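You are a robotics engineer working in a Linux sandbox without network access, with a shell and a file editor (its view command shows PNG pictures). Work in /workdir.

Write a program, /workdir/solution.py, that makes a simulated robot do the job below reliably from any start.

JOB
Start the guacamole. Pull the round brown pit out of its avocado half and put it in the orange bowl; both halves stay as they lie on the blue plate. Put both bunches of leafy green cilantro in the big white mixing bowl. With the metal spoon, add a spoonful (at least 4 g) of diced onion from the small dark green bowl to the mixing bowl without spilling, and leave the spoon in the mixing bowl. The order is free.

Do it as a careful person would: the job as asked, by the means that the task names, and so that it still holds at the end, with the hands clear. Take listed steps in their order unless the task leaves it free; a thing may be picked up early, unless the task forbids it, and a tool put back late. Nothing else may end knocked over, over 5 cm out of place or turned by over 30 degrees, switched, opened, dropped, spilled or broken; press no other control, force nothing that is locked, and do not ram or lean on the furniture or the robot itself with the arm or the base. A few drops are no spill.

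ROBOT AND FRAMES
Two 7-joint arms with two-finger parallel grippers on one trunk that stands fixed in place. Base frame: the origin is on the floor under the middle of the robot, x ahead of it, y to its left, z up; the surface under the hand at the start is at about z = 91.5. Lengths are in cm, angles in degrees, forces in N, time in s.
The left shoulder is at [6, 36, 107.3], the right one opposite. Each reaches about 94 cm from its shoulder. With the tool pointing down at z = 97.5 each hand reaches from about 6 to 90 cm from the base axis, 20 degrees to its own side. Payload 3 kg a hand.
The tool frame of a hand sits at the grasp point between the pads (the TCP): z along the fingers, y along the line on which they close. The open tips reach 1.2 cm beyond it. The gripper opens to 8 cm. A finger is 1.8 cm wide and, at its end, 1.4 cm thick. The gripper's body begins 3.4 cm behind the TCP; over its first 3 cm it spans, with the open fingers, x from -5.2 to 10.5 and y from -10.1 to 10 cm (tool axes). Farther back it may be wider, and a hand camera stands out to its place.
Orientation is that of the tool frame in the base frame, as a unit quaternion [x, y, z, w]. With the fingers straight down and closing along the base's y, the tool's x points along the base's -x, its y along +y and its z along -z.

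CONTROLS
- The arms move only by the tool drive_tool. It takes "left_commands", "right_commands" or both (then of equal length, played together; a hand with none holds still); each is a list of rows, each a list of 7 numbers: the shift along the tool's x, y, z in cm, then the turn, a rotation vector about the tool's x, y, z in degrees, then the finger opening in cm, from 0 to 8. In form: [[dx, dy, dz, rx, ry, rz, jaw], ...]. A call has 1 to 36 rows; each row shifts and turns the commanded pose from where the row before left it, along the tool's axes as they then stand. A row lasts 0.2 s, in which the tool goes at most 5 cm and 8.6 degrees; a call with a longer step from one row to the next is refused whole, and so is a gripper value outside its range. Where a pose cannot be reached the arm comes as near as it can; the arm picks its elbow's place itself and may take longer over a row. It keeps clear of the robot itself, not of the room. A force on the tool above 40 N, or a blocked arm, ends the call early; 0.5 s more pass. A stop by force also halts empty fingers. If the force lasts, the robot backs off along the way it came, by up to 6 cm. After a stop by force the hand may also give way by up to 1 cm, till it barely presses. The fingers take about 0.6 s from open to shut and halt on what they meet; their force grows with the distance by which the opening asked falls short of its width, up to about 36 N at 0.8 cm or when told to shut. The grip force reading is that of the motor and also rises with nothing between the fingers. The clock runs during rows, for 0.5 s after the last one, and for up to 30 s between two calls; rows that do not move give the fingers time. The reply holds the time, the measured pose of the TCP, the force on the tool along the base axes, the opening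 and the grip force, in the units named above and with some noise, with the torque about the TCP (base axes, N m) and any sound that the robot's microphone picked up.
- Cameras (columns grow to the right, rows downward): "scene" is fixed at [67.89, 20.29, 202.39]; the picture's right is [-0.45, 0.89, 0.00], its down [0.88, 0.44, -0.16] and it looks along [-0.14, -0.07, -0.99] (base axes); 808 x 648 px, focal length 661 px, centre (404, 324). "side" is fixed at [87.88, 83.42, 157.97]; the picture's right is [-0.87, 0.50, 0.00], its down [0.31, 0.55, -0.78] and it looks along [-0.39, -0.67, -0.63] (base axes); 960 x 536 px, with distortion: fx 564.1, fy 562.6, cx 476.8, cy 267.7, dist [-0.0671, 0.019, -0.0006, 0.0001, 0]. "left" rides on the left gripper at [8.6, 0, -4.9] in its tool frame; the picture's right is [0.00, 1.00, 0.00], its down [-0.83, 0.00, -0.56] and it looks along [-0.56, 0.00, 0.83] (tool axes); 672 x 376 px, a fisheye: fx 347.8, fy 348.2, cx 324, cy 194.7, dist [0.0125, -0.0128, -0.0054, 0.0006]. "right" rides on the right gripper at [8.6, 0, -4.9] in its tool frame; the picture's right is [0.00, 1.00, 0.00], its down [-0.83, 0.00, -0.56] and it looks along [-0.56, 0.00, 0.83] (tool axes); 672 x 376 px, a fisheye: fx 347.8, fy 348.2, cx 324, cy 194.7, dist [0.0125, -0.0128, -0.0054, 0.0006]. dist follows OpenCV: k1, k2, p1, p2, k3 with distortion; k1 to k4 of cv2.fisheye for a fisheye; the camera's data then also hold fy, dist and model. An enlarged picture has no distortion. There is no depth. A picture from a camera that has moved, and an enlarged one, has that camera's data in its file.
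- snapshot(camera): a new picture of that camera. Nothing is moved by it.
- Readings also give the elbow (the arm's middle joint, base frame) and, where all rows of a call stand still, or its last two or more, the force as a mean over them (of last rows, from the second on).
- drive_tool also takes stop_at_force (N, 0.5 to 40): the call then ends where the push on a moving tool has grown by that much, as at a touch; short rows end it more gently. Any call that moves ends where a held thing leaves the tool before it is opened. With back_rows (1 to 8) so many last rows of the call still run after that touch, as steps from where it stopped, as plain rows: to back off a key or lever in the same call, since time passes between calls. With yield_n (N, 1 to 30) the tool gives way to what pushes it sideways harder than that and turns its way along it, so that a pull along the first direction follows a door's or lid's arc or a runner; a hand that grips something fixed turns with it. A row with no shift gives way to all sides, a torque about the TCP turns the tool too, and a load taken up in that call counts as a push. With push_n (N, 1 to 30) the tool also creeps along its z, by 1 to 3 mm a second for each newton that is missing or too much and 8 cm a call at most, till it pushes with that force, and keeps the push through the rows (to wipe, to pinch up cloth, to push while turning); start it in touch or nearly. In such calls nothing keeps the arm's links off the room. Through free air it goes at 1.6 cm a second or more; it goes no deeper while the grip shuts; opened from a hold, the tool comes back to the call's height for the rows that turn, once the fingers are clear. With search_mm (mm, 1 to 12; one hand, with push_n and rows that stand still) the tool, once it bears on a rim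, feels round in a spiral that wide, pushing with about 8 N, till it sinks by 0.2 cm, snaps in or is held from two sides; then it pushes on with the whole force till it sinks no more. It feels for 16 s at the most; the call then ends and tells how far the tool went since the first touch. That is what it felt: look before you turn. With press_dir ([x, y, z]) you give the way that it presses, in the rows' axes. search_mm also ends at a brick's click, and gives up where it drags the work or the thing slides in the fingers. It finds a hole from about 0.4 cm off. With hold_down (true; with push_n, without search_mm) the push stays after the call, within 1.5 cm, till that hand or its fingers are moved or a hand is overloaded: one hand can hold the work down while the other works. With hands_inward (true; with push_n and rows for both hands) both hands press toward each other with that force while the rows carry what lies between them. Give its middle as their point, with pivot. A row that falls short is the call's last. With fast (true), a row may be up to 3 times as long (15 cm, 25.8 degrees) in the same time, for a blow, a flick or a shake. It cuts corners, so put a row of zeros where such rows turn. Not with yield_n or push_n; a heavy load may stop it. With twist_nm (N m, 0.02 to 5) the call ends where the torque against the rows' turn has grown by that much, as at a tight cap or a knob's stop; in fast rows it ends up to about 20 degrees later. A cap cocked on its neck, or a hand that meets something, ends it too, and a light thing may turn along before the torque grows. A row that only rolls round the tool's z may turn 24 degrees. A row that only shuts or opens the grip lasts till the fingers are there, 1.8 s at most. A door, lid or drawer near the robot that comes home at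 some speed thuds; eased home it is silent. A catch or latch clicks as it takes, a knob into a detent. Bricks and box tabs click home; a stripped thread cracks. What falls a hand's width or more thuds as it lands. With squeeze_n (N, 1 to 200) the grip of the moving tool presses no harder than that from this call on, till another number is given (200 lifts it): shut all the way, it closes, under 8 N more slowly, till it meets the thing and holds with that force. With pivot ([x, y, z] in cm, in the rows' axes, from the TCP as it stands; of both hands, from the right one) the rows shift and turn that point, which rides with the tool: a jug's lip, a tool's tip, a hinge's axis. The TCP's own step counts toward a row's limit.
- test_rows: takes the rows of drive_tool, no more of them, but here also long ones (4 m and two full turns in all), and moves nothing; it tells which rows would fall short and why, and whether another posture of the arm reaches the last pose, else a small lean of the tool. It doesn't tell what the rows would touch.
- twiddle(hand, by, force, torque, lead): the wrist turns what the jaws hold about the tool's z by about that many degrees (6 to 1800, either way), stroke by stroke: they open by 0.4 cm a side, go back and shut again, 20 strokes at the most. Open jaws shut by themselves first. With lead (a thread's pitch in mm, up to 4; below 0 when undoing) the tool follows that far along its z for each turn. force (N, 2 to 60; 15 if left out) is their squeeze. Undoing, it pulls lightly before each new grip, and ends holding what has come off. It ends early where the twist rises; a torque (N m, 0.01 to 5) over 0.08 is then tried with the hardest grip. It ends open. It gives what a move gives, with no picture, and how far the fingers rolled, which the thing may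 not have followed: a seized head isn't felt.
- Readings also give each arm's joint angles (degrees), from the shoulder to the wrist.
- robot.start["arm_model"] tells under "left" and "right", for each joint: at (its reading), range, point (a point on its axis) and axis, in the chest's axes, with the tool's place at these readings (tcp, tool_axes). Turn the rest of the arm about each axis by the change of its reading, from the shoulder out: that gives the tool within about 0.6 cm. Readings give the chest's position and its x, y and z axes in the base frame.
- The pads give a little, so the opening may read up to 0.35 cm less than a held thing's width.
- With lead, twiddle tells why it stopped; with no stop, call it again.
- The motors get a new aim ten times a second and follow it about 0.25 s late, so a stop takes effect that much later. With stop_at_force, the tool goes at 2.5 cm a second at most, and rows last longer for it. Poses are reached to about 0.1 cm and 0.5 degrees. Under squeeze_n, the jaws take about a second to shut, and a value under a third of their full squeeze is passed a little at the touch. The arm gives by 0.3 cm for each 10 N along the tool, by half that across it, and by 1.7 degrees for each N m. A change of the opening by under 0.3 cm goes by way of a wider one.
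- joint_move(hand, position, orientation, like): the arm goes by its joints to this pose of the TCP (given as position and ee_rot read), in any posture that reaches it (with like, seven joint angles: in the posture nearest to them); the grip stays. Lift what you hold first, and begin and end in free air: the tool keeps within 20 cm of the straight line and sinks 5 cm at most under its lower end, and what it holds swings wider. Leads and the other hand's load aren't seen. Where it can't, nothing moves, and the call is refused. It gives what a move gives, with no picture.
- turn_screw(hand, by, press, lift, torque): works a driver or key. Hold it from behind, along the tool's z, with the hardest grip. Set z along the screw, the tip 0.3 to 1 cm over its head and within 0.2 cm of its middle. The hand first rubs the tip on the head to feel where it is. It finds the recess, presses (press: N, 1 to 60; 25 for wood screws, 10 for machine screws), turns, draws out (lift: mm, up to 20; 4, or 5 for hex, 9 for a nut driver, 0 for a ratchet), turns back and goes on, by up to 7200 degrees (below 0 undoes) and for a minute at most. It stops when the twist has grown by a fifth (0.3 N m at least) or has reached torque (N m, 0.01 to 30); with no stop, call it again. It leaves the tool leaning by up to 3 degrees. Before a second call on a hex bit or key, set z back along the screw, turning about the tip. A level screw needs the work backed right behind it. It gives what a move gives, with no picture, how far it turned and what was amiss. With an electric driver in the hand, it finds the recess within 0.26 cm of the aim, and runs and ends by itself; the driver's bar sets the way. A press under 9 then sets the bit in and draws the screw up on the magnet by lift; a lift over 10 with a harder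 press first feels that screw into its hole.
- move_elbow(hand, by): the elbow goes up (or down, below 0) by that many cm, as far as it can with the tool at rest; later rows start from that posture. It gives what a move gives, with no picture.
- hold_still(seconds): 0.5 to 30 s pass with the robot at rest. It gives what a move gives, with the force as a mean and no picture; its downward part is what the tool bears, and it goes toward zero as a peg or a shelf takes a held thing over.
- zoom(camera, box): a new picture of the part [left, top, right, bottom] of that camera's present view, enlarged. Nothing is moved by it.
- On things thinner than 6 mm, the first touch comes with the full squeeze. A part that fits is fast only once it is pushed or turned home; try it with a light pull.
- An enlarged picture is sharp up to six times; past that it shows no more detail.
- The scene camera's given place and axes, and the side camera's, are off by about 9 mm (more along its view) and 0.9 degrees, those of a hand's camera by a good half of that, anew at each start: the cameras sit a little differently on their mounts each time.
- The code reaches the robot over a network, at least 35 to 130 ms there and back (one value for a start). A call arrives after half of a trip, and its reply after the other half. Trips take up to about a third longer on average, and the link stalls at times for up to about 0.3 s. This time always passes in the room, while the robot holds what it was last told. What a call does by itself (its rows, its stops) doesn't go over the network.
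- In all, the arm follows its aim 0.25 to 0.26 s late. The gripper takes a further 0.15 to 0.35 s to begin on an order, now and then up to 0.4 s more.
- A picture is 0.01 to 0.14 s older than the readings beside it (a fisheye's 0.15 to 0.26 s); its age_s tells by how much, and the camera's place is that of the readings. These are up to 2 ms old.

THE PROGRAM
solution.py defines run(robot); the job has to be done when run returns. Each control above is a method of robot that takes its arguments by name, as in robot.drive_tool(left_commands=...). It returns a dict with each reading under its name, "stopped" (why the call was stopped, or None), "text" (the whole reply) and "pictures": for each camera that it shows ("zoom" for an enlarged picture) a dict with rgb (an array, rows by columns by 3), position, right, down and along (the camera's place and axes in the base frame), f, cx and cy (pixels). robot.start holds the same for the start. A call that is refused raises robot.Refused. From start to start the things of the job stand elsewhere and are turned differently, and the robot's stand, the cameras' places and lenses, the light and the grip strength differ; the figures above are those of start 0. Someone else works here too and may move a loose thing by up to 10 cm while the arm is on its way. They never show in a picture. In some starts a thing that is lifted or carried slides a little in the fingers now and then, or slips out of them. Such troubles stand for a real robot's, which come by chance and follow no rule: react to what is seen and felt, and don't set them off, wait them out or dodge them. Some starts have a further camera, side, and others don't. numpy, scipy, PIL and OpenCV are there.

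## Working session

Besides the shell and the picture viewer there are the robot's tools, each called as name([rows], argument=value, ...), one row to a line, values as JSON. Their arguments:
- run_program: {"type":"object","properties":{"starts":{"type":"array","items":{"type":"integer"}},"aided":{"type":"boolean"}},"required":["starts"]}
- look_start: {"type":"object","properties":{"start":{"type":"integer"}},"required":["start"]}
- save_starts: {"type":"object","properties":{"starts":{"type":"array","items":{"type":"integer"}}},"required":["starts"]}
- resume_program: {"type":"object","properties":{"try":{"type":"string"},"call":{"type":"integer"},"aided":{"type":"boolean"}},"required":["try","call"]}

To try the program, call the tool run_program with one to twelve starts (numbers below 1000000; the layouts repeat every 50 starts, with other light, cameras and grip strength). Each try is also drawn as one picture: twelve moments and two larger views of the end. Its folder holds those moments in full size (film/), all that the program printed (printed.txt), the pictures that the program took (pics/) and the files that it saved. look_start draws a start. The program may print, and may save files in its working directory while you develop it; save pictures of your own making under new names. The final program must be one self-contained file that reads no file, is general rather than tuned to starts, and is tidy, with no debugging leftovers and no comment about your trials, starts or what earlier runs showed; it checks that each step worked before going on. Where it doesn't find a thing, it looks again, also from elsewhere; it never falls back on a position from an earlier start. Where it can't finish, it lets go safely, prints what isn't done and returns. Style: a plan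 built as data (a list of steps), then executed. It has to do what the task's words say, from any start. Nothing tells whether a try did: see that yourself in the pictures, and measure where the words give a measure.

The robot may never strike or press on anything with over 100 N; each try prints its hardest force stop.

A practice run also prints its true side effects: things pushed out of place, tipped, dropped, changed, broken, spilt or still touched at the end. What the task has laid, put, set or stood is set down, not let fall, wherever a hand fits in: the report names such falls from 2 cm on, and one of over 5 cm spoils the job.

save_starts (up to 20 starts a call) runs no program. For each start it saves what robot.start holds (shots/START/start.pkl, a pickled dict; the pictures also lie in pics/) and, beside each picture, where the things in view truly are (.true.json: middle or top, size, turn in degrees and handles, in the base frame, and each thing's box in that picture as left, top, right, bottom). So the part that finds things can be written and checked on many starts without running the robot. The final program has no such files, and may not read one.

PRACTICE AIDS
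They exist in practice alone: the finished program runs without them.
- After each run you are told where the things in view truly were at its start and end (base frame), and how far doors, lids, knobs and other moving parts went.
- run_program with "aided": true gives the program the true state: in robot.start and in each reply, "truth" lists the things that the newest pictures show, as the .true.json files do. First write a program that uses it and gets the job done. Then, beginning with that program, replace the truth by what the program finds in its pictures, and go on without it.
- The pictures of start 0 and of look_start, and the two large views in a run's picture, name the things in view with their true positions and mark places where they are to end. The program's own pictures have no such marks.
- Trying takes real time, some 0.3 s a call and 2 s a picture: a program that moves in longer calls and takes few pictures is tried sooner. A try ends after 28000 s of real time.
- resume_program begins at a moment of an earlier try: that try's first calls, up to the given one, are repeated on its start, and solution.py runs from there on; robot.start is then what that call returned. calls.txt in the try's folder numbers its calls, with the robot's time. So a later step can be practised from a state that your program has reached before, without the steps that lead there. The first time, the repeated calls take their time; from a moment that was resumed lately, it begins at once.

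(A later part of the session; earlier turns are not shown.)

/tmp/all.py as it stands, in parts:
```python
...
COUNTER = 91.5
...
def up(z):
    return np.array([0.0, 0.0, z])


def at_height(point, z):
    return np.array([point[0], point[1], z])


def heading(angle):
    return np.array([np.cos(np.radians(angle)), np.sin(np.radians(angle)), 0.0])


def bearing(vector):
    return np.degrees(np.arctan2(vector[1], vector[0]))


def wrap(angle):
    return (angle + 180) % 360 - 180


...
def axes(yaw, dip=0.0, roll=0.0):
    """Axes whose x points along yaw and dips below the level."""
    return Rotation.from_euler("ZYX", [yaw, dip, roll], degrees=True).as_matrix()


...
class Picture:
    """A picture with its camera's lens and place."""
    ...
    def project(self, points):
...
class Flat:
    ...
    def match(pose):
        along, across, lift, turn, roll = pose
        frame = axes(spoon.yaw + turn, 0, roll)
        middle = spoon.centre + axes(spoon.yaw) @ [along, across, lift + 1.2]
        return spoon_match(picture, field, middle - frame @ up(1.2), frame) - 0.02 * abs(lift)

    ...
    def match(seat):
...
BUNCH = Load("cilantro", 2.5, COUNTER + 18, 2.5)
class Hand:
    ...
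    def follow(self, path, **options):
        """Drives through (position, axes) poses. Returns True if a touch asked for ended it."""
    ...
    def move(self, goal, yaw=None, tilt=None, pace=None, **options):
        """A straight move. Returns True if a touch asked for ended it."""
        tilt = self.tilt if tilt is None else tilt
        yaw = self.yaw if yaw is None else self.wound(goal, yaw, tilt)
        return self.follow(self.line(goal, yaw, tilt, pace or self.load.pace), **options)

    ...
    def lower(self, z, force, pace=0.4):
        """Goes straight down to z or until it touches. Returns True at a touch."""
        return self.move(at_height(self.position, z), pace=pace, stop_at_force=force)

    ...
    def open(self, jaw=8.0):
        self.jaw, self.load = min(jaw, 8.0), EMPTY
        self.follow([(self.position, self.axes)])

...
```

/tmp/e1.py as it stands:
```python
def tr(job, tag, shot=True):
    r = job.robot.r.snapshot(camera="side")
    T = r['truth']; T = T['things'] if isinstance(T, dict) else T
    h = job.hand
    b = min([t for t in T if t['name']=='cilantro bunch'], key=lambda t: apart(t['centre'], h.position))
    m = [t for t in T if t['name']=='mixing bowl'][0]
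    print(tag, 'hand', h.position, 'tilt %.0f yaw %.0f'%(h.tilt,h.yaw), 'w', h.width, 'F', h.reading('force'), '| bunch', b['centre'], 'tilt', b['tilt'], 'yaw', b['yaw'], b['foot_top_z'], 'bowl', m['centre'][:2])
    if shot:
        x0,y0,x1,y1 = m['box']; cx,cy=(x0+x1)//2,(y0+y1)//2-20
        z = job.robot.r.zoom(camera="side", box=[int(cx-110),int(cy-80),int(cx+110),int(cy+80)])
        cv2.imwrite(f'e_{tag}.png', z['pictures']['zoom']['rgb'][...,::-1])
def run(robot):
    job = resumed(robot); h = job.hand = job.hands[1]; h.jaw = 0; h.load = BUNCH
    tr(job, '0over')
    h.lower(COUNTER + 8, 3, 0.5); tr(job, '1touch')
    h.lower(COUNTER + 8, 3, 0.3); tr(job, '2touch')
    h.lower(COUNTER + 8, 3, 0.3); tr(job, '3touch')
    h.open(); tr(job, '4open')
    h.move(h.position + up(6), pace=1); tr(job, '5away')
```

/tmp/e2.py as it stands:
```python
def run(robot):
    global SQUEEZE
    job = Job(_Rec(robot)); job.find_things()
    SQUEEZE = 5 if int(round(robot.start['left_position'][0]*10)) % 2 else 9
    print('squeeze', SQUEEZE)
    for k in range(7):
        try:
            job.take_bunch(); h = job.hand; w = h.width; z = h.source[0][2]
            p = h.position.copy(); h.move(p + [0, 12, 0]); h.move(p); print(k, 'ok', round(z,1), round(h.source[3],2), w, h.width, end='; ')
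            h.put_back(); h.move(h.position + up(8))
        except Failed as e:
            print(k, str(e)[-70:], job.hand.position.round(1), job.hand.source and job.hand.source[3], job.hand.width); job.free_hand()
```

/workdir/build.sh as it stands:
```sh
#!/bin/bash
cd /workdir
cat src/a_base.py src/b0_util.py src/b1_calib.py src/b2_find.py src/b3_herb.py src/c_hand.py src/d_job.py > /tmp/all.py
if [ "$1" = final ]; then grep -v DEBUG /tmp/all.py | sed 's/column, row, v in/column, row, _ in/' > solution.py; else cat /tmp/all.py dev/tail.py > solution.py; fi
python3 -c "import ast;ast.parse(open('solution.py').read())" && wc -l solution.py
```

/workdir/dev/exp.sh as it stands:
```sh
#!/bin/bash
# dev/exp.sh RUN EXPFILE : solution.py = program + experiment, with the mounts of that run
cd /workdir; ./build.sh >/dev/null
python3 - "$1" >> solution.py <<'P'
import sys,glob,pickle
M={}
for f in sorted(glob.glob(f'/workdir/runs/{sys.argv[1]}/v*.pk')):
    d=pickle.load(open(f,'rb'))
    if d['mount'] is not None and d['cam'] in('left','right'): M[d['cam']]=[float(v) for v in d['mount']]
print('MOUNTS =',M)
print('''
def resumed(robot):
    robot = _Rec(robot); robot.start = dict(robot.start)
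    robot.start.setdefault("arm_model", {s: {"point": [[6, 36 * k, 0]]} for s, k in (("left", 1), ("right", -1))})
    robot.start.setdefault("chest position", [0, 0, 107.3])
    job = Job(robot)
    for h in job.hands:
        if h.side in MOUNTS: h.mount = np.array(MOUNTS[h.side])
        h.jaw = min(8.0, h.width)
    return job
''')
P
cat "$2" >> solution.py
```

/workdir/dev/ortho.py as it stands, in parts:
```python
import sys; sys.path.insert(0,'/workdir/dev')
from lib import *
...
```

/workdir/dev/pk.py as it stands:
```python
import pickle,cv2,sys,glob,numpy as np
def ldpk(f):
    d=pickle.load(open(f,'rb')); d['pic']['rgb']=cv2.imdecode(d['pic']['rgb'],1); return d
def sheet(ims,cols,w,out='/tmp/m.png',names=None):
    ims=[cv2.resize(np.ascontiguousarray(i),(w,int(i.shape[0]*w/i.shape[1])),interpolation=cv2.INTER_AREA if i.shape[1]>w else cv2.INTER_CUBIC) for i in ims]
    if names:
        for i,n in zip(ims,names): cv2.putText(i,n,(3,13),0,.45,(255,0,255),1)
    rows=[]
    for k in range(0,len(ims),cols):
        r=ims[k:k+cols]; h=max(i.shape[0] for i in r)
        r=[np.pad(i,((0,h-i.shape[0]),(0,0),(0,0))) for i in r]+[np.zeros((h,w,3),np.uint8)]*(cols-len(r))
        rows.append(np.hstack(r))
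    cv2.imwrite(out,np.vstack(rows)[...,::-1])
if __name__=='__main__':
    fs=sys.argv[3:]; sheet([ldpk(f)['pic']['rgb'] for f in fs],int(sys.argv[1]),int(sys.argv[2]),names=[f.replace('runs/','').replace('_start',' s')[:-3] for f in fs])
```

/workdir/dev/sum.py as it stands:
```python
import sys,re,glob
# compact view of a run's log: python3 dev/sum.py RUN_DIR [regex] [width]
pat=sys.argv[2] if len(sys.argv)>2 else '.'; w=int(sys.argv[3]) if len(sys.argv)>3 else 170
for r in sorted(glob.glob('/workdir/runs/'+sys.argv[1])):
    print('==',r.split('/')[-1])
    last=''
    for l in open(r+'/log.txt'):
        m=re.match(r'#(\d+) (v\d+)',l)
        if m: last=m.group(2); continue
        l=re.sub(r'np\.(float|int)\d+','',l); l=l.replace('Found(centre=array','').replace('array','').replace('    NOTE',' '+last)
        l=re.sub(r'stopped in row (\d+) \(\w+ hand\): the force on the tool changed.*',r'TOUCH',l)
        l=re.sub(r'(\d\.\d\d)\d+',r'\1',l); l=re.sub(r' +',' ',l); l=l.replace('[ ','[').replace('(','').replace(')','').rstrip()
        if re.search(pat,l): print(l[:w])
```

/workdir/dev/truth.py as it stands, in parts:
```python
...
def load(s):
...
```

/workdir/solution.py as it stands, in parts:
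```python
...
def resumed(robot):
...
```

resume_program(try="038_start39", call=127, aided=true)

```text
start 39: the program crashed; ended at 262 s after 1 calls; force stops 0; side effects: cilantro is still touched; picture: runs/039_start39/film.png
truly, at the start (base frame, cm): avocado pit middle [77.0, 30.2, 95.3], turned 180.0 degrees; serving bowl middle [53.1, 36.6, 94.3], turned 157.0 degrees; cilantro bunch middle [69.8, -31.5, 96.7], turned -180.0 degrees; mixing bowl middle [77.0, 9.5, 96.3], turned -180.0 degrees; cilantro bunch middle [69.1, -37.1, 97.3], turned 180.0 degrees; spoon middle [47.6, 13.4, 92.4], turned 94.0 degrees; onion prep bowl middle [59.5, 7.0, 94.0], turned -180.0 degrees; unpitted avocado flesh middle [75.8, 30.0, 93.6], turned -172.0 degrees; avocado skin middle [75.8, 30.0, 93.5], turned -172.0 degrees; cutting board middle [72.4, -29.0, 92.5], turned -179.0 degrees; pitted avocado flesh middle [75.9, 38.0, 93.6], turned 12.0 degrees; avocado skin middle [75.9, 38.0, 93.5], turned 12.0 degrees; blue plate middle [76.0, 34.0, 92.5], turned 180.0 degrees; red onion middle [82.5, -24.7, 96.8], turned -160.0 degrees; lime half middle [65.4, -42.8, 94.8], turned -140.0 degrees
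truly, at the end (base frame, cm): avocado pit middle [53.2, 36.7, 94.1], turned 180.0 degrees; serving bowl middle [53.1, 36.6, 94.3], turned 157.0 degrees; cilantro bunch middle [74.1, 9.9, 108.6], turned -152.0 degrees; mixing bowl middle [77.0, 9.5, 96.3], turned 180.0 degrees; cilantro bunch middle [69.4, -37.8, 97.3], turned -179.0 degrees; spoon middle [75.6, 7.9, 97.0], turned 32.0 degrees; onion prep bowl middle [59.5, 7.0, 94.0], turned -180.0 degrees; unpitted avocado flesh middle [75.9, 30.0, 93.6], turned -172.0 degrees; avocado skin middle [75.9, 30.0, 93.5], turned -172.0 degrees; kettle switch middle [90.7, -6.2, 95.3], turned to 0.0 degrees (shut 0.0, open 14.0); red tub lid middle [95.0, 11.5, 92.0], turned -172.0 degrees; blue plate middle [76.0, 34.0, 92.5], turned -180.0 degrees; pitted avocado flesh middle [75.9, 38.1, 93.6], turned 12.0 degrees; avocado skin middle [75.9, 38.1, 93.5], turned 12.0 degrees; kettle lid middle [101.7, -6.4, 111.0], turned to -0.0 degrees (shut 0.0, open 82.0); electric kettle middle [99.9, -9.5, 102.5], turned -120.0 degrees
truly, parts that move: kettle switch turns from 0 (shut) to 14 (open) degrees: 0 at the start, 0 to 0 on the way, 0 at the end; kettle lid turns from 0 (shut) to 82 (open) degrees: -0 at the start, -0 to -0 on the way, -0 at the end
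0over hand [ 73.13  10.23 109.47] tilt 16 yaw 34 w 4.89 F [-0.2, -0.6, 0.0] | bunch [74.1, 9.9, 108.6] tilt 13 yaw -152.0 [103.2, 114.1] bowl [77.0, 9.5]
Traceback (most recent call last):
  File "solution.py", line 1457, in run
    tr(job, '0over')
    ~~^^^^^^^^^^^^^^
  File "solution.py", line 1452, in tr
    x0,y0,x1,y1 = m['box']; cx,cy=(x0+x1)//2,(y0+y1)//2-20
                  ~^^^^^^^
KeyError: 'box'
```

```bash
cd /workdir; python3 - <<'E'
s=open('/tmp/e1.py').read()
s=s.replace("x0,y0,x1,y1 = m['box']; cx,cy=(x0+x1)//2,(y0+y1)//2-20","cx,cy=Picture(r['pictures']['side']).project(np.array(m['centre'])+up(6))")
open('/tmp/e1.py','w').write(s)
E
dev/exp.sh 038_start39 /tmp/e1.py
```

```text
(no output)
```

resume_program(try="038_start39", call=127, aided=true)

```text
start 39: the program ran to its end; ended at 274 s after 17 calls; force stops 0; side effects: none; picture: runs/040_start39/film.png
truly, at the start (base frame, cm): avocado pit middle [77.0, 30.2, 95.3], turned 180.0 degrees; serving bowl middle [53.1, 36.6, 94.3], turned 157.0 degrees; cilantro bunch middle [69.8, -31.5, 96.7], turned -180.0 degrees; mixing bowl middle [77.0, 9.5, 96.3], turned -180.0 degrees; cilantro bunch middle [69.1, -37.1, 97.3], turned 180.0 degrees; spoon middle [47.6, 13.4, 92.4], turned 94.0 degrees; onion prep bowl middle [59.5, 7.0, 94.0], turned -180.0 degrees; unpitted avocado flesh middle [75.8, 30.0, 93.6], turned -172.0 degrees; avocado skin middle [75.8, 30.0, 93.5], turned -172.0 degrees; cutting board middle [72.4, -29.0, 92.5], turned -179.0 degrees; pitted avocado flesh middle [75.9, 38.0, 93.6], turned 12.0 degrees; avocado skin middle [75.9, 38.0, 93.5], turned 12.0 degrees; blue plate middle [76.0, 34.0, 92.5], turned 180.0 degrees; red onion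 middle [82.5, -24.7, 96.8], turned -160.0 degrees; lime half middle [65.4, -42.8, 94.8], turned -140.0 degrees
truly, at the end (base frame, cm): avocado pit middle [53.2, 36.7, 94.1], turned 180.0 degrees; serving bowl middle [53.1, 36.6, 94.3], turned 157.0 degrees; cilantro bunch middle [71.9, 10.7, 97.1], turned -135.0 degrees; mixing bowl middle [77.0, 9.5, 96.3], turned -180.0 degrees; cilantro bunch middle [69.4, -37.8, 97.3], turned -179.0 degrees; spoon middle [75.9, 7.6, 97.0], turned 32.0 degrees; onion prep bowl middle [59.5, 7.0, 94.0], turned -180.0 degrees; unpitted avocado flesh middle [75.9, 30.0, 93.6], turned -172.0 degrees; avocado skin middle [75.9, 30.0, 93.5], turned -172.0 degrees; red tub lid middle [95.0, 11.5, 92.0], turned -172.0 degrees; kettle switch middle [90.7, -6.2, 95.3], turned to 0.0 degrees (shut 0.0, open 14.0); blue plate middle [76.0, 34.0, 92.5], turned -180.0 degrees; pitted avocado flesh middle [75.9, 38.1, 93.6], turned 12.0 degrees; avocado skin middle [75.9, 38.1, 93.5], turned 12.0 degrees; kettle lid middle [101.7, -6.4, 111.0], turned to -0.0 degrees (shut 0.0, open 82.0); electric kettle middle [99.9, -9.5, 102.5], turned -120.0 degrees
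truly, parts that move: kettle switch turns from 0 (shut) to 14 (open) degrees: 0 at the start, 0 to 0 on the way, 0 at the end; kettle lid turns from 0 (shut) to 82 (open) degrees: -0 at the start, -0 to -0 on the way, -0 at the end
0over hand [ 73.13  10.23 109.47] tilt 16 yaw 34 w 4.89 F [-0.2, -0.6, 0.0] | bunch [74.1, 9.9, 108.6] tilt 13 yaw -152.0 [103.2, 114.1] bowl [77.0, 9.5]
1touch hand [ 73.23  10.21 101.55] tilt 16 yaw 34 w 4.85 F [0.4, -0.6, -0.7] | bunch [74.2, 9.9, 100.8] tilt 27 yaw -150.0 [93.1, 108.6] bowl [77.0, 9.5]
2touch hand [ 73.19  10.29 101.38] tilt 16 yaw 34 w 4.81 F [0.0, -0.5, 0.5] | bunch [74.2, 9.9, 100.6] tilt 26 yaw -150.0 [92.9, 108.4] bowl [77.0, 9.5]
3touch hand [ 73.2   10.29 101.36] tilt 16 yaw 34 w 4.81 F [0.5, 0.7, 0.1] | bunch [74.2, 9.9, 100.6] tilt 26 yaw -150.0 [92.9, 108.4] bowl [77.0, 9.5]
4open hand [ 73.2   10.29 101.36] tilt 16 yaw 34 w 8.04 F [-0.3, -1.4, -0.4] | bunch [71.9, 10.7, 97.1] tilt 134 yaw -135.0 [89.1, 105.0] bowl [77.0, 9.5]
5away hand [ 73.2   10.29 107.36] tilt 16 yaw 34 w 8.04 F [0.1, 0.0, 1.5] | bunch [71.9, 10.7, 97.1] tilt 134 yaw -135.0 [89.1, 105.0] bowl [77.0, 9.5]
```

```bash
cd /workdir; cat > dev/im.py <<'E'
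import sys; sys.path.insert(0,'/workdir/dev')
from pk import *
fs=sys.argv[3:]; sheet([cv2.imread(f)[...,::-1] for f in fs],int(sys.argv[1]),int(sys.argv[2]),names=[f.replace('runs/','').replace('_start',' s')[:-4] for f in fs])
E
python3 dev/im.py 4 400 runs/040_start39/e_[0145]*.png
```

```text
(no output)
```

View /tmp/m.png

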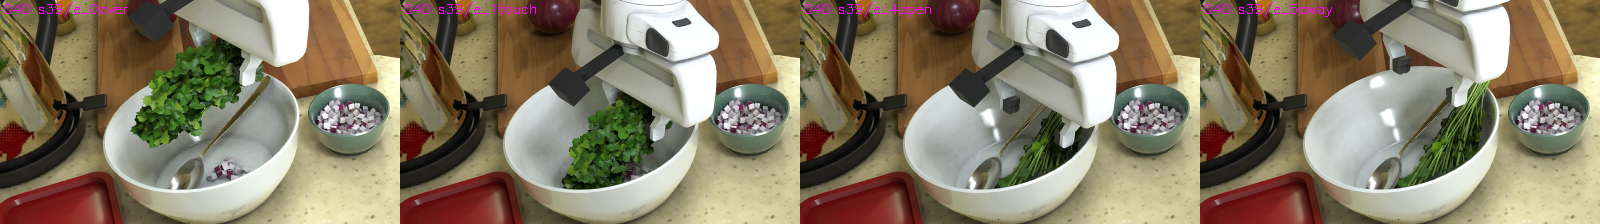

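```bash
cd /workdir; sed -n '1,/^def run/p' /tmp/e1.py | head -n -1 > dev/e_tr.py; cat dev/e_tr.py > /tmp/e2.py; cat >> /tmp/e2.py <<'E'
def run(robot):
    job = resumed(robot); h = job.hand = job.hands[1]; h.jaw = 0; h.load = BUNCH
    h.lower(COUNTER + 8, 3, 0.5); tr(job, '1touch', False)
    h.follow([(h.position, h.axes)], squeeze_n=3); tr(job, 'sq3', False)
    h.lower(COUNTER + 7, 3, 0.3); tr(job, '2touch')
    for j in (5.2, 5.6, 6.0, 6.5, 7.0, 7.5, 8):
        h.open(j); tr(job, f'open{j}', j in (5.6, 6.5))
    h.move(h.position + up(6), pace=1); tr(job, 'zaway')
E
dev/exp.sh 038_start39 /tmp/e2.py
```

```text
(no output)
```

resume_program(try="038_start39", call=127, aided=true)

```text
start 39: the program ran to its end; ended at 282 s after 26 calls; force stops 0; side effects: none; picture: runs/041_start39/film.png
truly, at the start (base frame, cm): avocado pit middle [77.0, 30.2, 95.3], turned 180.0 degrees; serving bowl middle [53.1, 36.6, 94.3], turned 157.0 degrees; cilantro bunch middle [69.8, -31.5, 96.7], turned -180.0 degrees; mixing bowl middle [77.0, 9.5, 96.3], turned -180.0 degrees; cilantro bunch middle [69.1, -37.1, 97.3], turned 180.0 degrees; spoon middle [47.6, 13.4, 92.4], turned 94.0 degrees; onion prep bowl middle [59.5, 7.0, 94.0], turned -180.0 degrees; unpitted avocado flesh middle [75.8, 30.0, 93.6], turned -172.0 degrees; avocado skin middle [75.8, 30.0, 93.5], turned -172.0 degrees; cutting board middle [72.4, -29.0, 92.5], turned -179.0 degrees; pitted avocado flesh middle [75.9, 38.0, 93.6], turned 12.0 degrees; avocado skin middle [75.9, 38.0, 93.5], turned 12.0 degrees; blue plate middle [76.0, 34.0, 92.5], turned 180.0 degrees; red onion middle [82.5, -24.7, 96.8], turned -160.0 degrees; lime half middle [65.4, -42.8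, 94.8], turned -140.0 degrees
truly, at the end (base frame, cm): avocado pit middle [53.2, 36.7, 94.1], turned 180.0 degrees; serving bowl middle [53.1, 36.6, 94.3], turned 157.0 degrees; cilantro bunch middle [72.2, 10.8, 97.1], turned -137.0 degrees; mixing bowl middle [77.0, 9.5, 96.3], turned -180.0 degrees; cilantro bunch middle [69.4, -37.8, 97.3], turned -179.0 degrees; spoon middle [76.4, 7.9, 96.5], turned 33.0 degrees; onion prep bowl middle [59.5, 7.0, 94.0], turned -180.0 degrees; unpitted avocado flesh middle [75.9, 30.0, 93.6], turned -172.0 degrees; avocado skin middle [75.9, 30.0, 93.5], turned -172.0 degrees; red tub lid middle [95.0, 11.5, 92.0], turned -172.0 degrees; kettle switch middle [90.7, -6.2, 95.3], turned to 0.0 degrees (shut 0.0, open 14.0); blue plate middle [76.0, 34.0, 92.5], turned -180.0 degrees; pitted avocado flesh middle [75.9, 38.1, 93.6], turned 12.0 degrees; avocado skin middle [75.9, 38.1, 93.5], turned 12.0 degrees; kettle lid middle [101.7, -6.4, 111.0], turned to -0.0 degrees (shut 0.0, open 82.0); electric kettle middle [99.9, -9.5, 102.5], turned -120.0 degrees
truly, parts that move: kettle switch turns from 0 (shut) to 14 (open) degrees: 0 at the start, 0 to 0 on the way, 0 at the end; kettle lid turns from 0 (shut) to 82 (open) degrees: -0 at the start, -0 to -0 on the way, -0 at the end
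1touch hand [ 73.2   10.18 101.53] tilt 16 yaw 34 w 4.8 F [-0.7, 0.6, 0.3] | bunch [74.2, 9.8, 100.8] tilt 26 yaw -150.0 [93.1, 108.4] bowl [77.0, 9.5]
sq3 hand [ 73.2   10.18 101.53] tilt 16 yaw 34 w 4.9 F [-0.4, -0.2, -1.1] | bunch [74.2, 9.8, 100.8] tilt 26 yaw -150.0 [93.1, 108.4] bowl [77.0, 9.5]
2touch hand [ 73.2   10.14 101.38] tilt 16 yaw 34 w 4.89 F [-0.5, -0.1, -0.6] | bunch [74.3, 9.9, 100.7] tilt 26 yaw -150.0 [93.0, 108.4] bowl [77.0, 9.5]
open5.2 hand [ 73.2   10.14 101.38] tilt 16 yaw 34 w 5.17 F [0.2, -0.5, 1.2] | bunch [72.1, 10.7, 97.1] tilt 112 yaw -136.0 [89.7, 104.5] bowl [77.0, 9.5]
open5.6 hand [ 73.2   10.14 101.38] tilt 16 yaw 34 w 5.63 F [0.5, -0.1, 0.2] | bunch [72.2, 10.8, 97.1] tilt 109 yaw -137.0 [89.8, 104.4] bowl [77.0, 9.5]
open6.0 hand [ 73.2   10.14 101.38] tilt 16 yaw 34 w 6.06 F [0.3, 0.4, 0.1] | bunch [72.2, 10.8, 97.1] tilt 109 yaw -137.0 [89.8, 104.4] bowl [77.0, 9.5]
open6.5 hand [ 73.2   10.14 101.38] tilt 16 yaw 34 w 6.44 F [-0.6, 0.2, 0.5] | bunch [72.2, 10.8, 97.1] tilt 109 yaw -137.0 [89.8, 104.4] bowl [77.0, 9.5]
open7.0 hand [ 73.2   10.14 101.38] tilt 16 yaw 34 w 7.03 F [0.5, -0.1, 0.1] | bunch [72.2, 10.8, 97.1] tilt 109 yaw -137.0 [89.8, 104.4] bowl [77.0, 9.5]
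open7.5 hand [ 73.2   10.14 101.38] tilt 16 yaw 34 w 7.55 F [-0.2, -0.4, -0.7] | bunch [72.2, 10.8, 97.1] tilt 109 yaw -137.0 [89.8, 104.4] bowl [77.0, 9.5]
open8 hand [ 73.2   10.14 101.38] tilt 16 yaw 34 w 8.02 F [-0.3, -1.3, 0.7] | bunch [72.2, 10.8, 97.1] tilt 109 yaw -137.0 [89.8, 104.4] bowl [77.0, 9.5]
zaway hand [ 73.2   10.14 107.38] tilt 16 yaw 34 w 8.02 F [0.9, -0.5, 0.3] | bunch [72.2, 10.8, 97.1] tilt 109 yaw -137.0 [89.8, 104.4] bowl [77.0, 9.5]
```

```bash
cd /workdir; cat dev/e_tr.py > /tmp/e2.py; cat >> /tmp/e2.py <<'E'
def run(robot):
    job = resumed(robot); h = job.hand = job.hands[1]; h.jaw = 0; h.load = BUNCH
    tr(job, '0over')
    h.lower(COUNTER + 8, 3, 0.5); tr(job, '1touch')
    h.open(); tr(job, '4open')
    h.move(h.position + up(6), pace=1); tr(job, 'zaway')
E
dev/exp.sh 038_start39 /tmp/e2.py
```

```text
(no output)
```

resume_program(try="038_start39", call=153, aided=true)

```text
start 39: the program ran to its end; ended at 338 s after 11 calls; force stops 0; side effects: cilantro bunch was let fall 4 cm into its place; picture: runs/042_start39/film.png
truly, at the start (base frame, cm): avocado pit middle [77.0, 30.2, 95.3], turned 180.0 degrees; serving bowl middle [53.1, 36.6, 94.3], turned 157.0 degrees; cilantro bunch middle [69.8, -31.5, 96.7], turned -180.0 degrees; mixing bowl middle [77.0, 9.5, 96.3], turned -180.0 degrees; cilantro bunch middle [69.1, -37.1, 97.3], turned 180.0 degrees; spoon middle [47.6, 13.4, 92.4], turned 94.0 degrees; onion prep bowl middle [59.5, 7.0, 94.0], turned -180.0 degrees; unpitted avocado flesh middle [75.8, 30.0, 93.6], turned -172.0 degrees; avocado skin middle [75.8, 30.0, 93.5], turned -172.0 degrees; cutting board middle [72.4, -29.0, 92.5], turned -179.0 degrees; pitted avocado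 flesh middle [75.9, 38.0, 93.6], turned 12.0 degrees; avocado skin middle [75.9, 38.0, 93.5], turned 12.0 degrees; blue plate middle [76.0, 34.0, 92.5], turned 180.0 degrees; red onion middle [82.5, -24.7, 96.8], turned -160.0 degrees; lime half middle [65.4, -42.8, 94.8], turned -140.0 degrees
truly, at the end (base frame, cm): avocado pit middle [53.2, 36.7, 94.1], turned 180.0 degrees; serving bowl middle [53.1, 36.6, 94.3], turned 157.0 degrees; cilantro bunch middle [72.3, 10.9, 97.1], turned -139.0 degrees; mixing bowl middle [77.0, 9.5, 96.3], turned -180.0 degrees; cilantro bunch middle [76.6, 5.2, 100.3], turned -167.0 degrees; spoon middle [76.3, 8.0, 96.5], turned 32.0 degrees; onion prep bowl middle [59.5, 7.0, 94.0], turned -180.0 degrees; kettle switch middle [90.7, -6.2, 95.3], turned to 0.0 degrees (shut 0.0, open 14.0); red tub lid middle [95.0, 11.5, 92.0], turned -172.0 degrees; unpitted avocado flesh middle [75.9, 30.0, 93.6], turned -172.0 degrees; kettle lid middle [101.7, -6.4, 111.0], turned to -0.0 degrees (shut 0.0, open 82.0); avocado skin middle [75.9, 30.0, 93.5], turned -172.0 degrees; electric kettle middle [99.9, -9.5, 102.5], turned -120.0 degrees; kettle base middle [101.8, -6.2, 92.6], turned -120.0 degrees; blue plate middle [76.0, 34.0, 92.5], turned -180.0 degrees; red onion middle [82.5, -24.7, 96.8], turned -160.0 degrees
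truly, parts that move: kettle switch turns from 0 (shut) to 14 (open) degrees: 0 at the start, 0 to 0 on the way, 0 at the end; kettle lid turns from 0 (shut) to 82 (open) degrees: -0 at the start, -0 to -0 on the way, -0 at the end; dishwasher start button slides from 0 (shut) to 2 (open) mm: -0 at the start, -0 to -0 on the way, -0 at the end
0over hand [ 76.7    6.09 109.52] tilt 18 yaw 34 w 4.75 F [-0.2, -0.5, -0.1] | bunch [76.6, 6.1, 109.3] tilt 13 yaw -157.0 [103.3, 115.3] bowl [77.0, 9.5]
1touch hand [ 76.79   6.13 102.11] tilt 18 yaw 34 w 4.75 F [0.3, -0.6, -0.7] | bunch [76.6, 6.1, 101.8] tilt 26 yaw -159.0 [93.9, 109.8] bowl [77.0, 9.5]
4open hand [ 76.79   6.13 102.11] tilt 18 yaw 34 w 8.0 F [-0.3, 0.5, -0.1] | bunch [76.6, 5.2, 100.3] tilt 44 yaw -167.0 [90.6, 109.9] bowl [77.0, 9.5]
zaway hand [ 76.79   6.13 108.11] tilt 18 yaw 34 w 8.0 F [0.0, 0.3, -0.3] | bunch [76.6, 5.2, 100.3] tilt 44 yaw -167.0 [90.6, 109.9] bowl [77.0, 9.5]
```

```bash
cd /workdir; fs=""; for r in runs/038_start*; do fs="$fs $(ls $r/v*bunches_are_in_bowl.pk | tail -1)"; done; python3 dev/pk.py 4 420 $fs; python3 dev/sum.py '038_start36' 'v(39|4[0-9]|5[0-9]) |put_bunch' 150 | tail -42 | cut -c1-130
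```

```text
#134 266.1 move<release_bunch<put_bunch [67.51 9.64 110.27] w 8.01 F [0.8, 0.5, -1.1] [23 43 25 54 -18 81 -171]
#149 317.0 travel<approach<put_bunch [71.82 5.22 109.35] w 4.84 F [-0.6, -0.4, 0.4] [37 43 -9 53 6 78 -184]
 v39 mixing bowl None []
#151 319.2 move<rise<sight<approach<put_bunch [69.14 3.69 117.37] w 4.84 F [-0.4, -0.9, 0.0] [37 36 -8 52 5 85 -184]
 v40 mixing bowl None []
#153 321.4 move<rise<sight<approach<put_bunch [65.34 1.34 125.26] w 4.74 F [-0.3, -0.5, -0.4] [39 29 -11 53 6 92 -184]
 v41 mixing bowl None []
 v42 mixing bowl None []
#157 331.4 travel<park<wide_views<survey<approach<put_bunch [34.89 -47.72 126.41] w 4.69 F [-1.0, -0.3, 0.1] [4 -45 -16 128 -11 96
#158 332.9 park<wide_views<survey<approach<put_bunch [34.98 -47.97 126.35] w 4.69 F [0.1, 0.8, 0.2] [-21 -42 -1 128 -1 94 -22]
 v43 mixing bowl [72.76, 7.94, 91.5 ], yaw=0.0 [0.81]
#160 340.9 travel<approach<put_bunch [72.42 3.87 109.42] w 4.61 F [-0.5, -0.5, 0.3] [21 44 19 53 -13 79 -178]
 v44 mixing bowl None []
#162 343.1 move<rise<sight<approach<put_bunch [69.76 2.57 117.52] w 4.61 F [0.4, 0.2, 0.2] [20 38 20 51 -12 87 -178]
 v45 mixing bowl None []
#164 345.3 move<rise<sight<approach<put_bunch [65.93 0.15 125.44] w 4.6 F [0.3, 0.3, -0.6] [19 30 21 52 -10 94 -179]
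 v46 mixing bowl None []
 v47 mixing bowl None []
#168 355.4 travel<park<wide_views<survey<approach<put_bunch [35.1 -48.06 126.38] w 4.6 F [-0.1, -0.1, 0.0] [-25 -42 2 128 1 94 -24
 v48 mixing bowl [72.76, 7.94, 91.5 ], yaw=0.0 [0.81]
#170 363.4 travel<approach<put_bunch [72.28 3.94 109.42] w 4.57 F [0.2, 0.4, -0.1] [19 44 22 54 -15 78 -177]
 v49 mixing bowl None []
#172 365.6 move<rise<sight<approach<put_bunch [69.77 2.48 117.44] w 4.57 F [-0.7, 0.5, 0.3] [18 38 23 52 -14 86 -178]
 v50 mixing bowl None []
#174 367.7 move<rise<sight<approach<put_bunch [66.07 0.17 125.41] w 4.57 F [0.2, 0.0, -0.7] [17 31 24 52 -12 94 -178]
 v51 mixing bowl None []
 v52 mixing bowl None []
#178 377.8 travel<park<wide_views<survey<approach<put_bunch [35.04 -48.01 126.29] w 4.55 F [-0.3, -0.3, -0.1] [-30 -42 5 128 3 94 
 v53 mixing bowl [72.76, 7.94, 91.5 ], yaw=0.0 [0.81]
#180 386.0 travel<approach<put_bunch [72.41 3.89 109.42] w 4.56 F [-0.4, 0.0, 0.3] [17 45 27 53 -20 80 -176]
 v54 mixing bowl [71.28, 9.52, 91.5 ], yaw=0.0 [0.39]
#182 387.4 travel<approach<put_bunch [70.93 5.46 109.36] w 4.56 F [0.6, 0.2, 0.3] [18 45 27 53 -20 80 -174]
 v55 mixing bowl [71.57, 9.46, 91.5 ], yaw=0.0 [0.39]
#184 388.8 travel<put_bunch [71.19 5.38 109.41] w 4.56 F [-0.4, 0.7, -0.2] [18 46 27 52 -20 81 -175]
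#185 392.7 move<lower<put_bunch [71.26 5.55 102.82] w 4.58 F [0.3, 0.8, 0.3] [16 46 27 62 -20 71 -173] TOUCH
#186 393.8 open<release_bunch<put_bunch [71.31 5.48 102.85] w 7.96 F [0.1, 0.4, 0.5] [16 46 27 62 -20 71 -173]
#187 395.0 move<release_bunch<put_bunch [71.25 5.44 104.05] w 7.96 F [0.1, 0.2, 0.7] [16 45 27 61 -20 73 -174]
#189 397.0 move<release_bunch<put_bunch [71.06 5.46 106.44] w 7.96 F [0.1, 0.5, -1.1] [17 45 28 58 -20 76 -174]
 v57 rides None [0.13]
#191 399.0 move<release_bunch<put_bunch [70.79 5.23 110.71] w 7.96 F [-0.2, -0.2, 0.0] [18 45 28 52 -19 82 -175]
 v58 mixing bowl [72.26, 9.13, 91.5 ], yaw=0.0 [0.73]
 v58 leaf area 144.25 []
```

View /tmp/m.png

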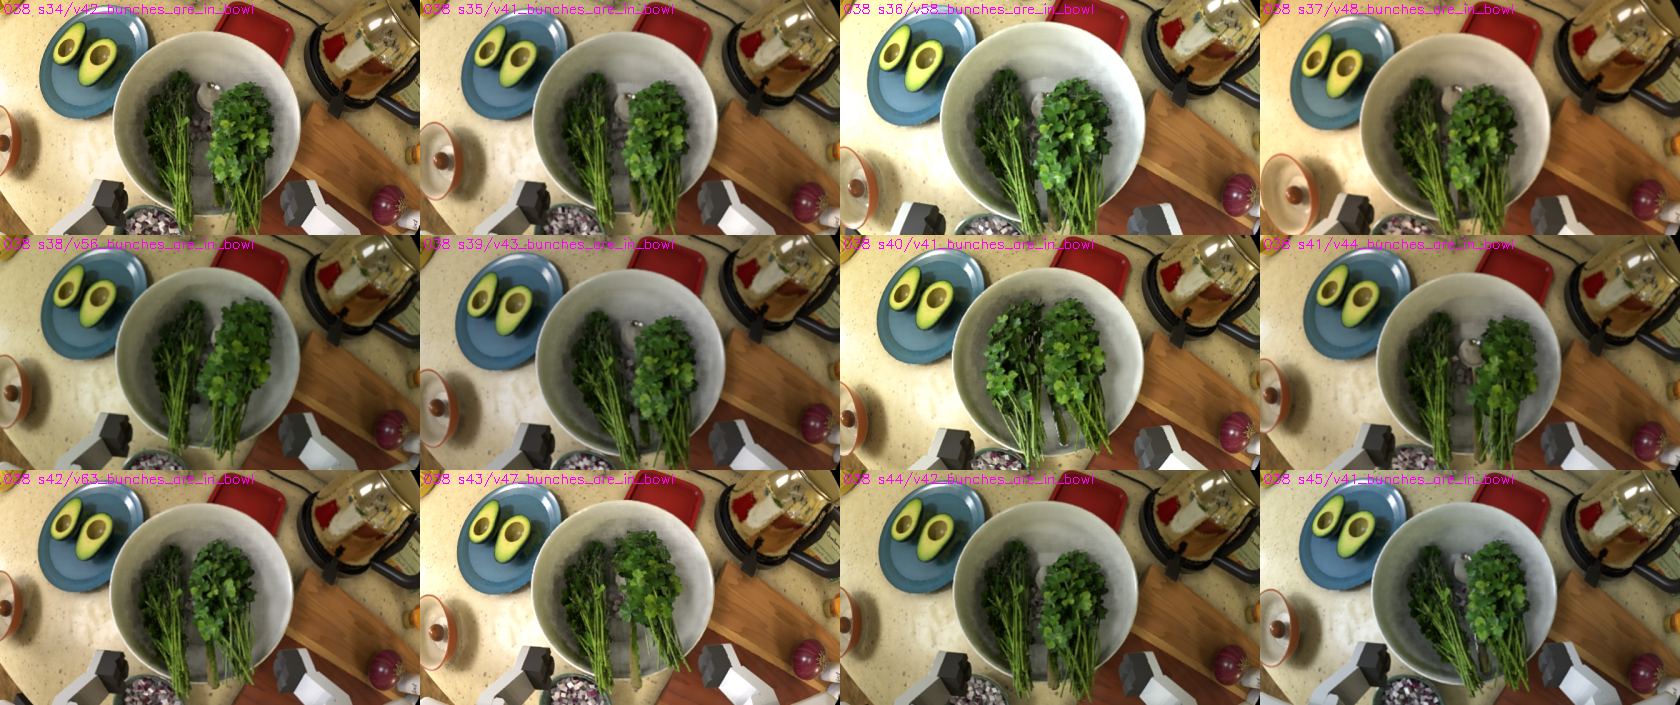

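```bash
cd /workdir; r=runs/038_start36; python3 dev/pk.py 4 420 $r/v39*.pk $r/v40*.pk $r/v41*.pk $r/v42*.pk runs/038_start34/v39*.pk runs/038_start45/v38*.pk runs/038_start43/v44*.pk runs/038_start43/v36*.pk; python3 - <<'E'
import re,glob
# rim scores by context
import collections
S=collections.defaultdict(list)
for r in sorted(glob.glob('/workdir/runs/03[28]_start*')):
    tag=''
    for l in open(r+'/log.txt'):
        m=re.match(r'#\d+ v\d+ (.*)',l)
        if m: tag=m.group(1)
        m=re.match(r'\s+NOTE (mixing bowl|onion bowl|orange bowl) (\S{4}).*?\[(?:np.float\d+\()?([\d.]*)\)?\]\s*$',l)
        if m: S[(m.group(1),tag)].append(round(float(m.group(3)),2) if m.group(2)!='None' and m.group(3) else 0)
for k,v in S.items(): print(k,len(v),sorted(v)[:12],'med',sorted(v)[len(v)//2])
E
```

```text
('mixing bowl', 'find_things-survey') 24 [0.71, 0.75, 0.76, 0.78, 0.78, 0.78, 0.79, 0.8, 0.8, 0.8, 0.81, 0.81] med 0.81
('onion bowl', 'find_things-survey') 24 [0.73, 0.74, 0.74, 0.76, 0.77, 0.77, 0.78, 0.78, 0.79, 0.8, 0.8, 0.8] med 0.8
('orange bowl', 'find_things-survey') 24 [0.77, 0.77, 0.79, 0.79, 0.79, 0.8, 0.8, 0.81, 0.81, 0.81, 0.81, 0.81] med 0.81
('orange bowl', 'put_pit') 25 [0.54, 0.55, 0.63, 0.65, 0.65, 0.65, 0.66, 0.66, 0.67, 0.68, 0.68, 0.7] med 0.7
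('orange bowl', 'pit_is_in_bowl-look_down_on') 24 [0.84, 0.84, 0.84, 0.85, 0.85, 0.85, 0.85, 0.85, 0.85, 0.85, 0.86, 0.86] med 0.86
('onion bowl', 'take_spoon-look_down_on') 38 [0.79, 0.79, 0.79, 0.8, 0.8, 0.8, 0.8, 0.8, 0.8, 0.8, 0.8, 0.8] med 0.81
('mixing bowl', 'take_spoon-measure_seat') 17 [0.55, 0.56, 0.57, 0.63, 0.65, 0.67, 0.69, 0.71, 0.73, 0.74, 0.74, 0.74] med 0.73
('mixing bowl', 'add_onion-measure_seat') 31 [0.54, 0.55, 0.58, 0.64, 0.66, 0.67, 0.67, 0.67, 0.68, 0.68, 0.69, 0.69] med 0.7
('onion bowl', 'add_onion-scoop') 26 [0.74, 0.74, 0.74, 0.74, 0.74, 0.74, 0.75, 0.76, 0.76, 0.76, 0.76, 0.76] med 0.76
('mixing bowl', 'add_onion-pour') 26 [0.54, 0.55, 0.56, 0.57, 0.57, 0.57, 0.57, 0.57, 0.58, 0.58, 0.58, 0.58] med 0.6
('mixing bowl', 'add_onion-measure_onion') 26 [0.53, 0.54, 0.55, 0.55, 0.57, 0.57, 0.57, 0.58, 0.58, 0.58, 0.58, 0.58] med 0.58
('mixing bowl', 'leave_spoon-measure_seat') 24 [0.58, 0.62, 0.63, 0.65, 0.65, 0.67, 0.68, 0.69, 0.69, 0.69, 0.7, 0.7] med 0.71
('mixing bowl', 'onion_and_spoon_are_in_bowl') 24 [0.48, 0.49, 0.49, 0.5, 0.5, 0.51, 0.52, 0.52, 0.53, 0.53, 0.54, 0.55] med 0.55
('mixing bowl', 'bunches_are_in_bowl') 49 [0.51, 0.54, 0.54, 0.54, 0.56, 0.56, 0.61, 0.66, 0.66, 0.66, 0.67, 0.67] med 0.73
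('mixing bowl', 'put_bunch') 234 [0, 0, 0, 0, 0, 0, 0, 0, 0, 0, 0, 0] med 0
('mixing bowl', 'put_bunch-scene') 63 [0, 0, 0, 0.57, 0.57, 0.58, 0.58, 0.58, 0.58, 0.59, 0.59, 0.59] med 0.6
('mixing bowl', 'put_bunch-survey') 3 [0.82, 0.82, 0.82] med 0.82
```

View /tmp/m.png

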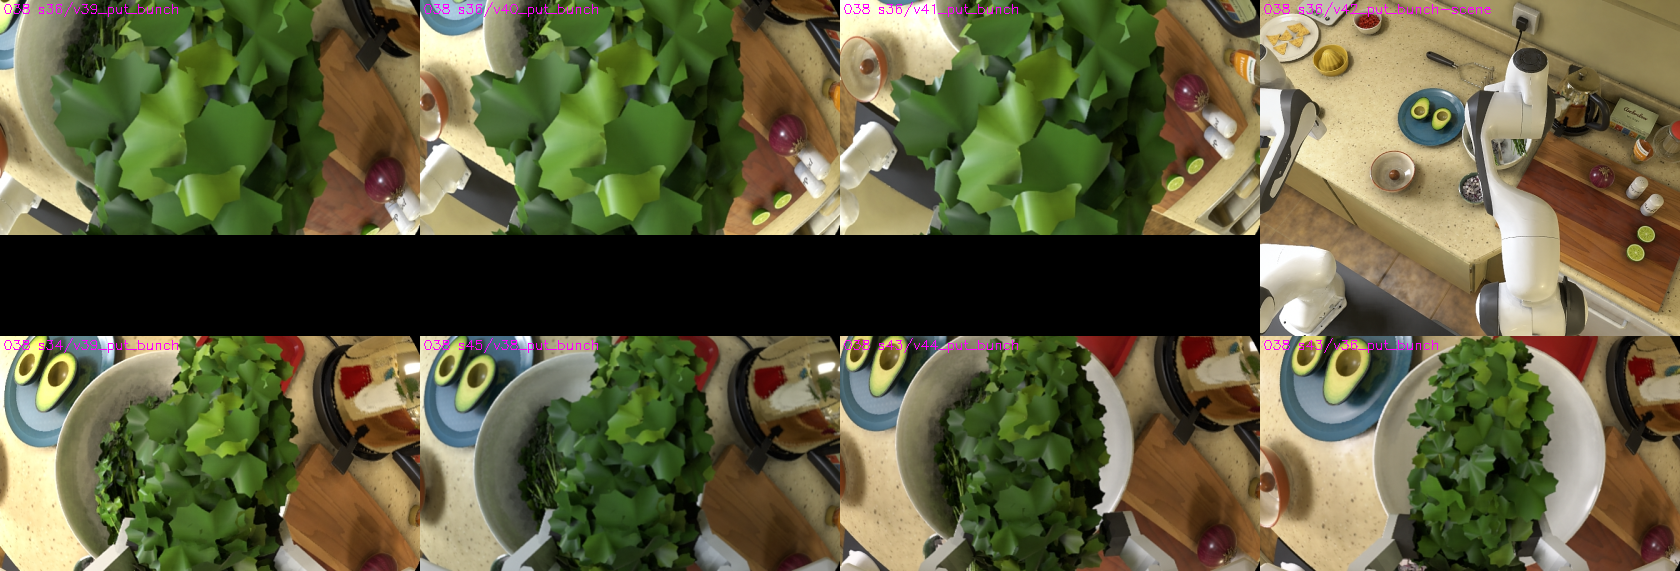

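```bash
cd /workdir; cat > /tmp/lie.py <<'E'
exec(open('/workdir/dev/env.py').read())
def room(c,yaw,slide,B):
    g=[]
    for p,r in B:
        al,ac,_=(p-c)@axes(yaw); o=np.maximum(np.abs([al+slide+6.9,ac])-[2.6,10.2],0); g.append(np.hypot(*o)-r)
    return min(g)
def foot(c,yaw,B):
    g=[]
    for p,r in B:
        al,ac,_=(p-c)@axes(yaw); o=np.maximum(np.abs([al,ac])-[9.4,2],0); g.append(np.hypot(*o)-r)
    return min(g)
for s in range(900,950):
    T=json.load(open(f'/workdir/shots/{s}/pics/000_scene.true.json')); T=T['things'] if isinstance(T,dict) else T
    D={t['name']:t for t in T}
    if 'spoon' not in D or 'onion prep bowl' not in D or 'serving bowl' not in D or 'mixing bowl' not in D: print(s,'hidden'); continue
    P=lambda n: at_height(D[n]['centre'],COUNTER)
    c=P('spoon'); y=D['spoon']['yaw']; B=[(P('onion prep bowl'),5.2),(P('serving bowl'),8.5),(P('mixing bowl'),14)]
    h=np.array(D['spoon']['handles'][0])-np.array(D['spoon']['centre']); 
    if np.dot(h[:2],heading(y)[:2])>0: y+=180
    out=bearing(c-[6,36,0])
    ok=lambda t: room(c,y+t,0,B)>0.4 and (y+t-out+3)%360<324 and (t==0 or foot(c,y+t,B)>0.8)
    best=next((t for t in (0,10,-10,20,-20,180,170,190,160,200,30,-30,150,210) if ok(t)),None)
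    print(s,'yaw %4.0f rel %4.0f room0 %5.1f r1 %5.1f'%(wrap(y),wrap(y-out),room(c,y,0,B),room(c,y,1,B)),'turn',best,'ok:',[t for t in (0,10,-10,20,-20,30,-30,180,170,190,160,200) if ok(t)])
E
python3 /tmp/lie.py
```

```text
900 yaw  -92 rel  -63 room0   1.9 r1   2.3 turn 0 ok: [0, 10, -10, 20, 180, 170, 190, 160, 200]
901 yaw  -84 rel  -52 room0   1.7 r1   2.6 turn 0 ok: [0, 10, 160]
902 yaw   71 rel   94 room0   3.8 r1   4.6 turn 0 ok: [0, 10, -10, 20, -20, -30, 180, 190, 200]
903 yaw  -88 rel  -59 room0   5.0 r1   4.0 turn 0 ok: [0, 10, -10, -20, -30, 180, 170, 190, 160]
904 yaw  -90 rel  -62 room0   4.7 r1   5.7 turn 0 ok: [0, 10, -10, -20]
905 yaw -115 rel  -57 room0   6.6 r1   7.5 turn 0 ok: [0, 10, -10, -20, -30]
906 yaw -119 rel  -82 room0  -3.8 r1  -3.8 turn 180 ok: [180, 170, 190, 160, 200]
907 yaw  111 rel  149 room0  -0.6 r1   0.1 turn -10 ok: [-10, -20, -30]
908 yaw  -87 rel  -54 room0   6.3 r1   7.1 turn 0 ok: [0, 10, -10, -20, -30, 180, 170, 190, 160]
909 yaw -107 rel  -90 room0   3.0 r1   3.8 turn 0 ok: [0, 10, -10, 20, 30, 170, 160]
910 yaw   84 rel  112 room0  -1.3 r1  -0.3 turn -10 ok: [-10, -20, -30, 190, 200]
911 yaw   69 rel  105 room0   4.5 r1   5.5 turn 0 ok: [0, 10, -10, 20, -20, -30]
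912 yaw -107 rel  -78 room0   3.3 r1   4.1 turn 0 ok: [0, 10, -10, 20, 30, 180, 170, 160]
913 yaw -108 rel  -52 room0   3.7 r1   2.8 turn 0 ok: [0, 10, -10, -20, -30]
914 yaw  -90 rel  -65 room0   5.1 r1   5.1 turn 0 ok: [0, 10, -10, -20]
915 yaw   70 rel   99 room0   4.3 r1   5.3 turn 0 ok: [0, 10, -10, 20, -20, -30]
916 yaw  -82 rel  -58 room0   2.6 r1   1.6 turn 0 ok: [0, 10, -10, -20, -30]
917 yaw -102 rel  -91 room0   2.5 r1   1.5 turn 0 ok: [0, 10, -10, 20, -20, 30]
918 yaw   91 rel  113 room0   1.3 r1   1.4 turn 0 ok: [0, -10, -20, -30, 180, 170, 190, 160, 200]
919 yaw  -95 rel  -69 room0   2.2 r1   2.8 turn 0 ok: [0, 10, -10, 20, 30, 180, 170, 190, 160]
920 yaw  177 rel -155 room0  -5.2 r1  -5.2 turn 180 ok: [180, 190, 200]
921 yaw  -95 rel  -71 room0   4.1 r1   3.1 turn 0 ok: [0, 10, -10, 20, -20, -30]
922 yaw   62 rel   87 room0   1.9 r1   2.7 turn 0 ok: [0, -10, -20, -30, 190, 200]
923 yaw  106 rel  133 room0  -2.2 r1  -2.2 turn 180 ok: [-30, 180, 170, 160]
924 yaw   74 rel  109 room0   6.4 r1   7.3 turn 0 ok: [0, 10, -10, 20, -20, 30, -30, 190, 200]
925 yaw -122 rel -100 room0  -1.0 r1  -0.7 turn 10 ok: [10, 20, 30, 180, 170, 190, 160]
926 yaw  117 rel  144 room0  -5.2 r1  -5.2 turn 170 ok: [170, 160]
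927 yaw   82 rel  113 room0  -0.9 r1   0.1 turn -10 ok: [-10, -20, -30, 190, 200]
928 yaw  106 rel  132 room0  -5.2 r1  -5.2 turn 180 ok: [180, 170, 160]
929 yaw  -71 rel  -32 room0   1.0 r1   1.6 turn 180 ok: [30, 180, 170, 160]
930 yaw   85 rel  111 room0  -3.2 r1  -2.3 turn -20 ok: [-20, -30, 180, 190, 200]
931 yaw   87 rel  115 room0  -1.9 r1  -1.0 turn -20 ok: [-20, -30, 190, 200]
932 yaw   70 rel  100 room0   1.8 r1   2.6 turn 0 ok: [0, -10, -20, -30, 180, 190, 200]
933 yaw  -88 rel  -60 room0  -1.0 r1   0.0 turn 10 ok: [10, 20, 170, 160]
934 yaw -111 rel  -95 room0   3.3 r1   4.0 turn 0 ok: [0, 10, -10, 20, 30, 180, 170, 160]
935 yaw  -98 rel  -77 room0   2.0 r1   2.9 turn 0 ok: [0, 10, 20, 30, 170, 160]
936 yaw -114 rel  -79 room0  -1.5 r1  -0.8 turn 20 ok: [20, 30, 180, 170, 160]
937 yaw   89 rel  118 room0  -1.3 r1  -0.3 turn -10 ok: [-10, -20, -30, 190]
938 yaw  111 rel  146 room0  -1.1 r1  -0.3 turn -10 ok: [-10, -20, -30]
939 yaw   94 rel  123 room0  -4.0 r1  -4.0 turn 180 ok: [180, 170, 190, 160]
940 yaw  -93 rel  -73 room0   1.9 r1   0.9 turn 0 ok: [0, 10, -10, -20, -30, 180, 170, 160]
941 yaw  -85 rel  -59 room0  -1.0 r1  -0.0 turn 10 ok: [10, 170, 160]
942 yaw  -75 rel  -57 room0   2.7 r1   1.7 turn 0 ok: [0, 10, -10, -20, -30, 190, 200]
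943 yaw  -90 rel  -67 room0   5.1 r1   4.3 turn 0 ok: [0, 10, -10, -20]
944 yaw  -90 rel  -67 room0   2.7 r1   3.7 turn 0 ok: [0, 10, -10]
945 yaw  -90 rel  -73 room0   3.8 r1   2.8 turn 0 ok: [0, 10, -10, -20]
946 yaw  -94 rel  -61 room0  -2.2 r1  -1.2 turn 20 ok: [20, 170, 160]
947 yaw  -90 rel  -73 room0   5.1 r1   5.9 turn 0 ok: [0, 10, -10, -20]
948 yaw   96 rel  134 room0   1.3 r1   2.2 turn 0 ok: [0, -10, -20, -30]
949 yaw -103 rel  -78 room0   3.2 r1   2.2 turn 0 ok: [0, 10, -10, 20, -20]
```

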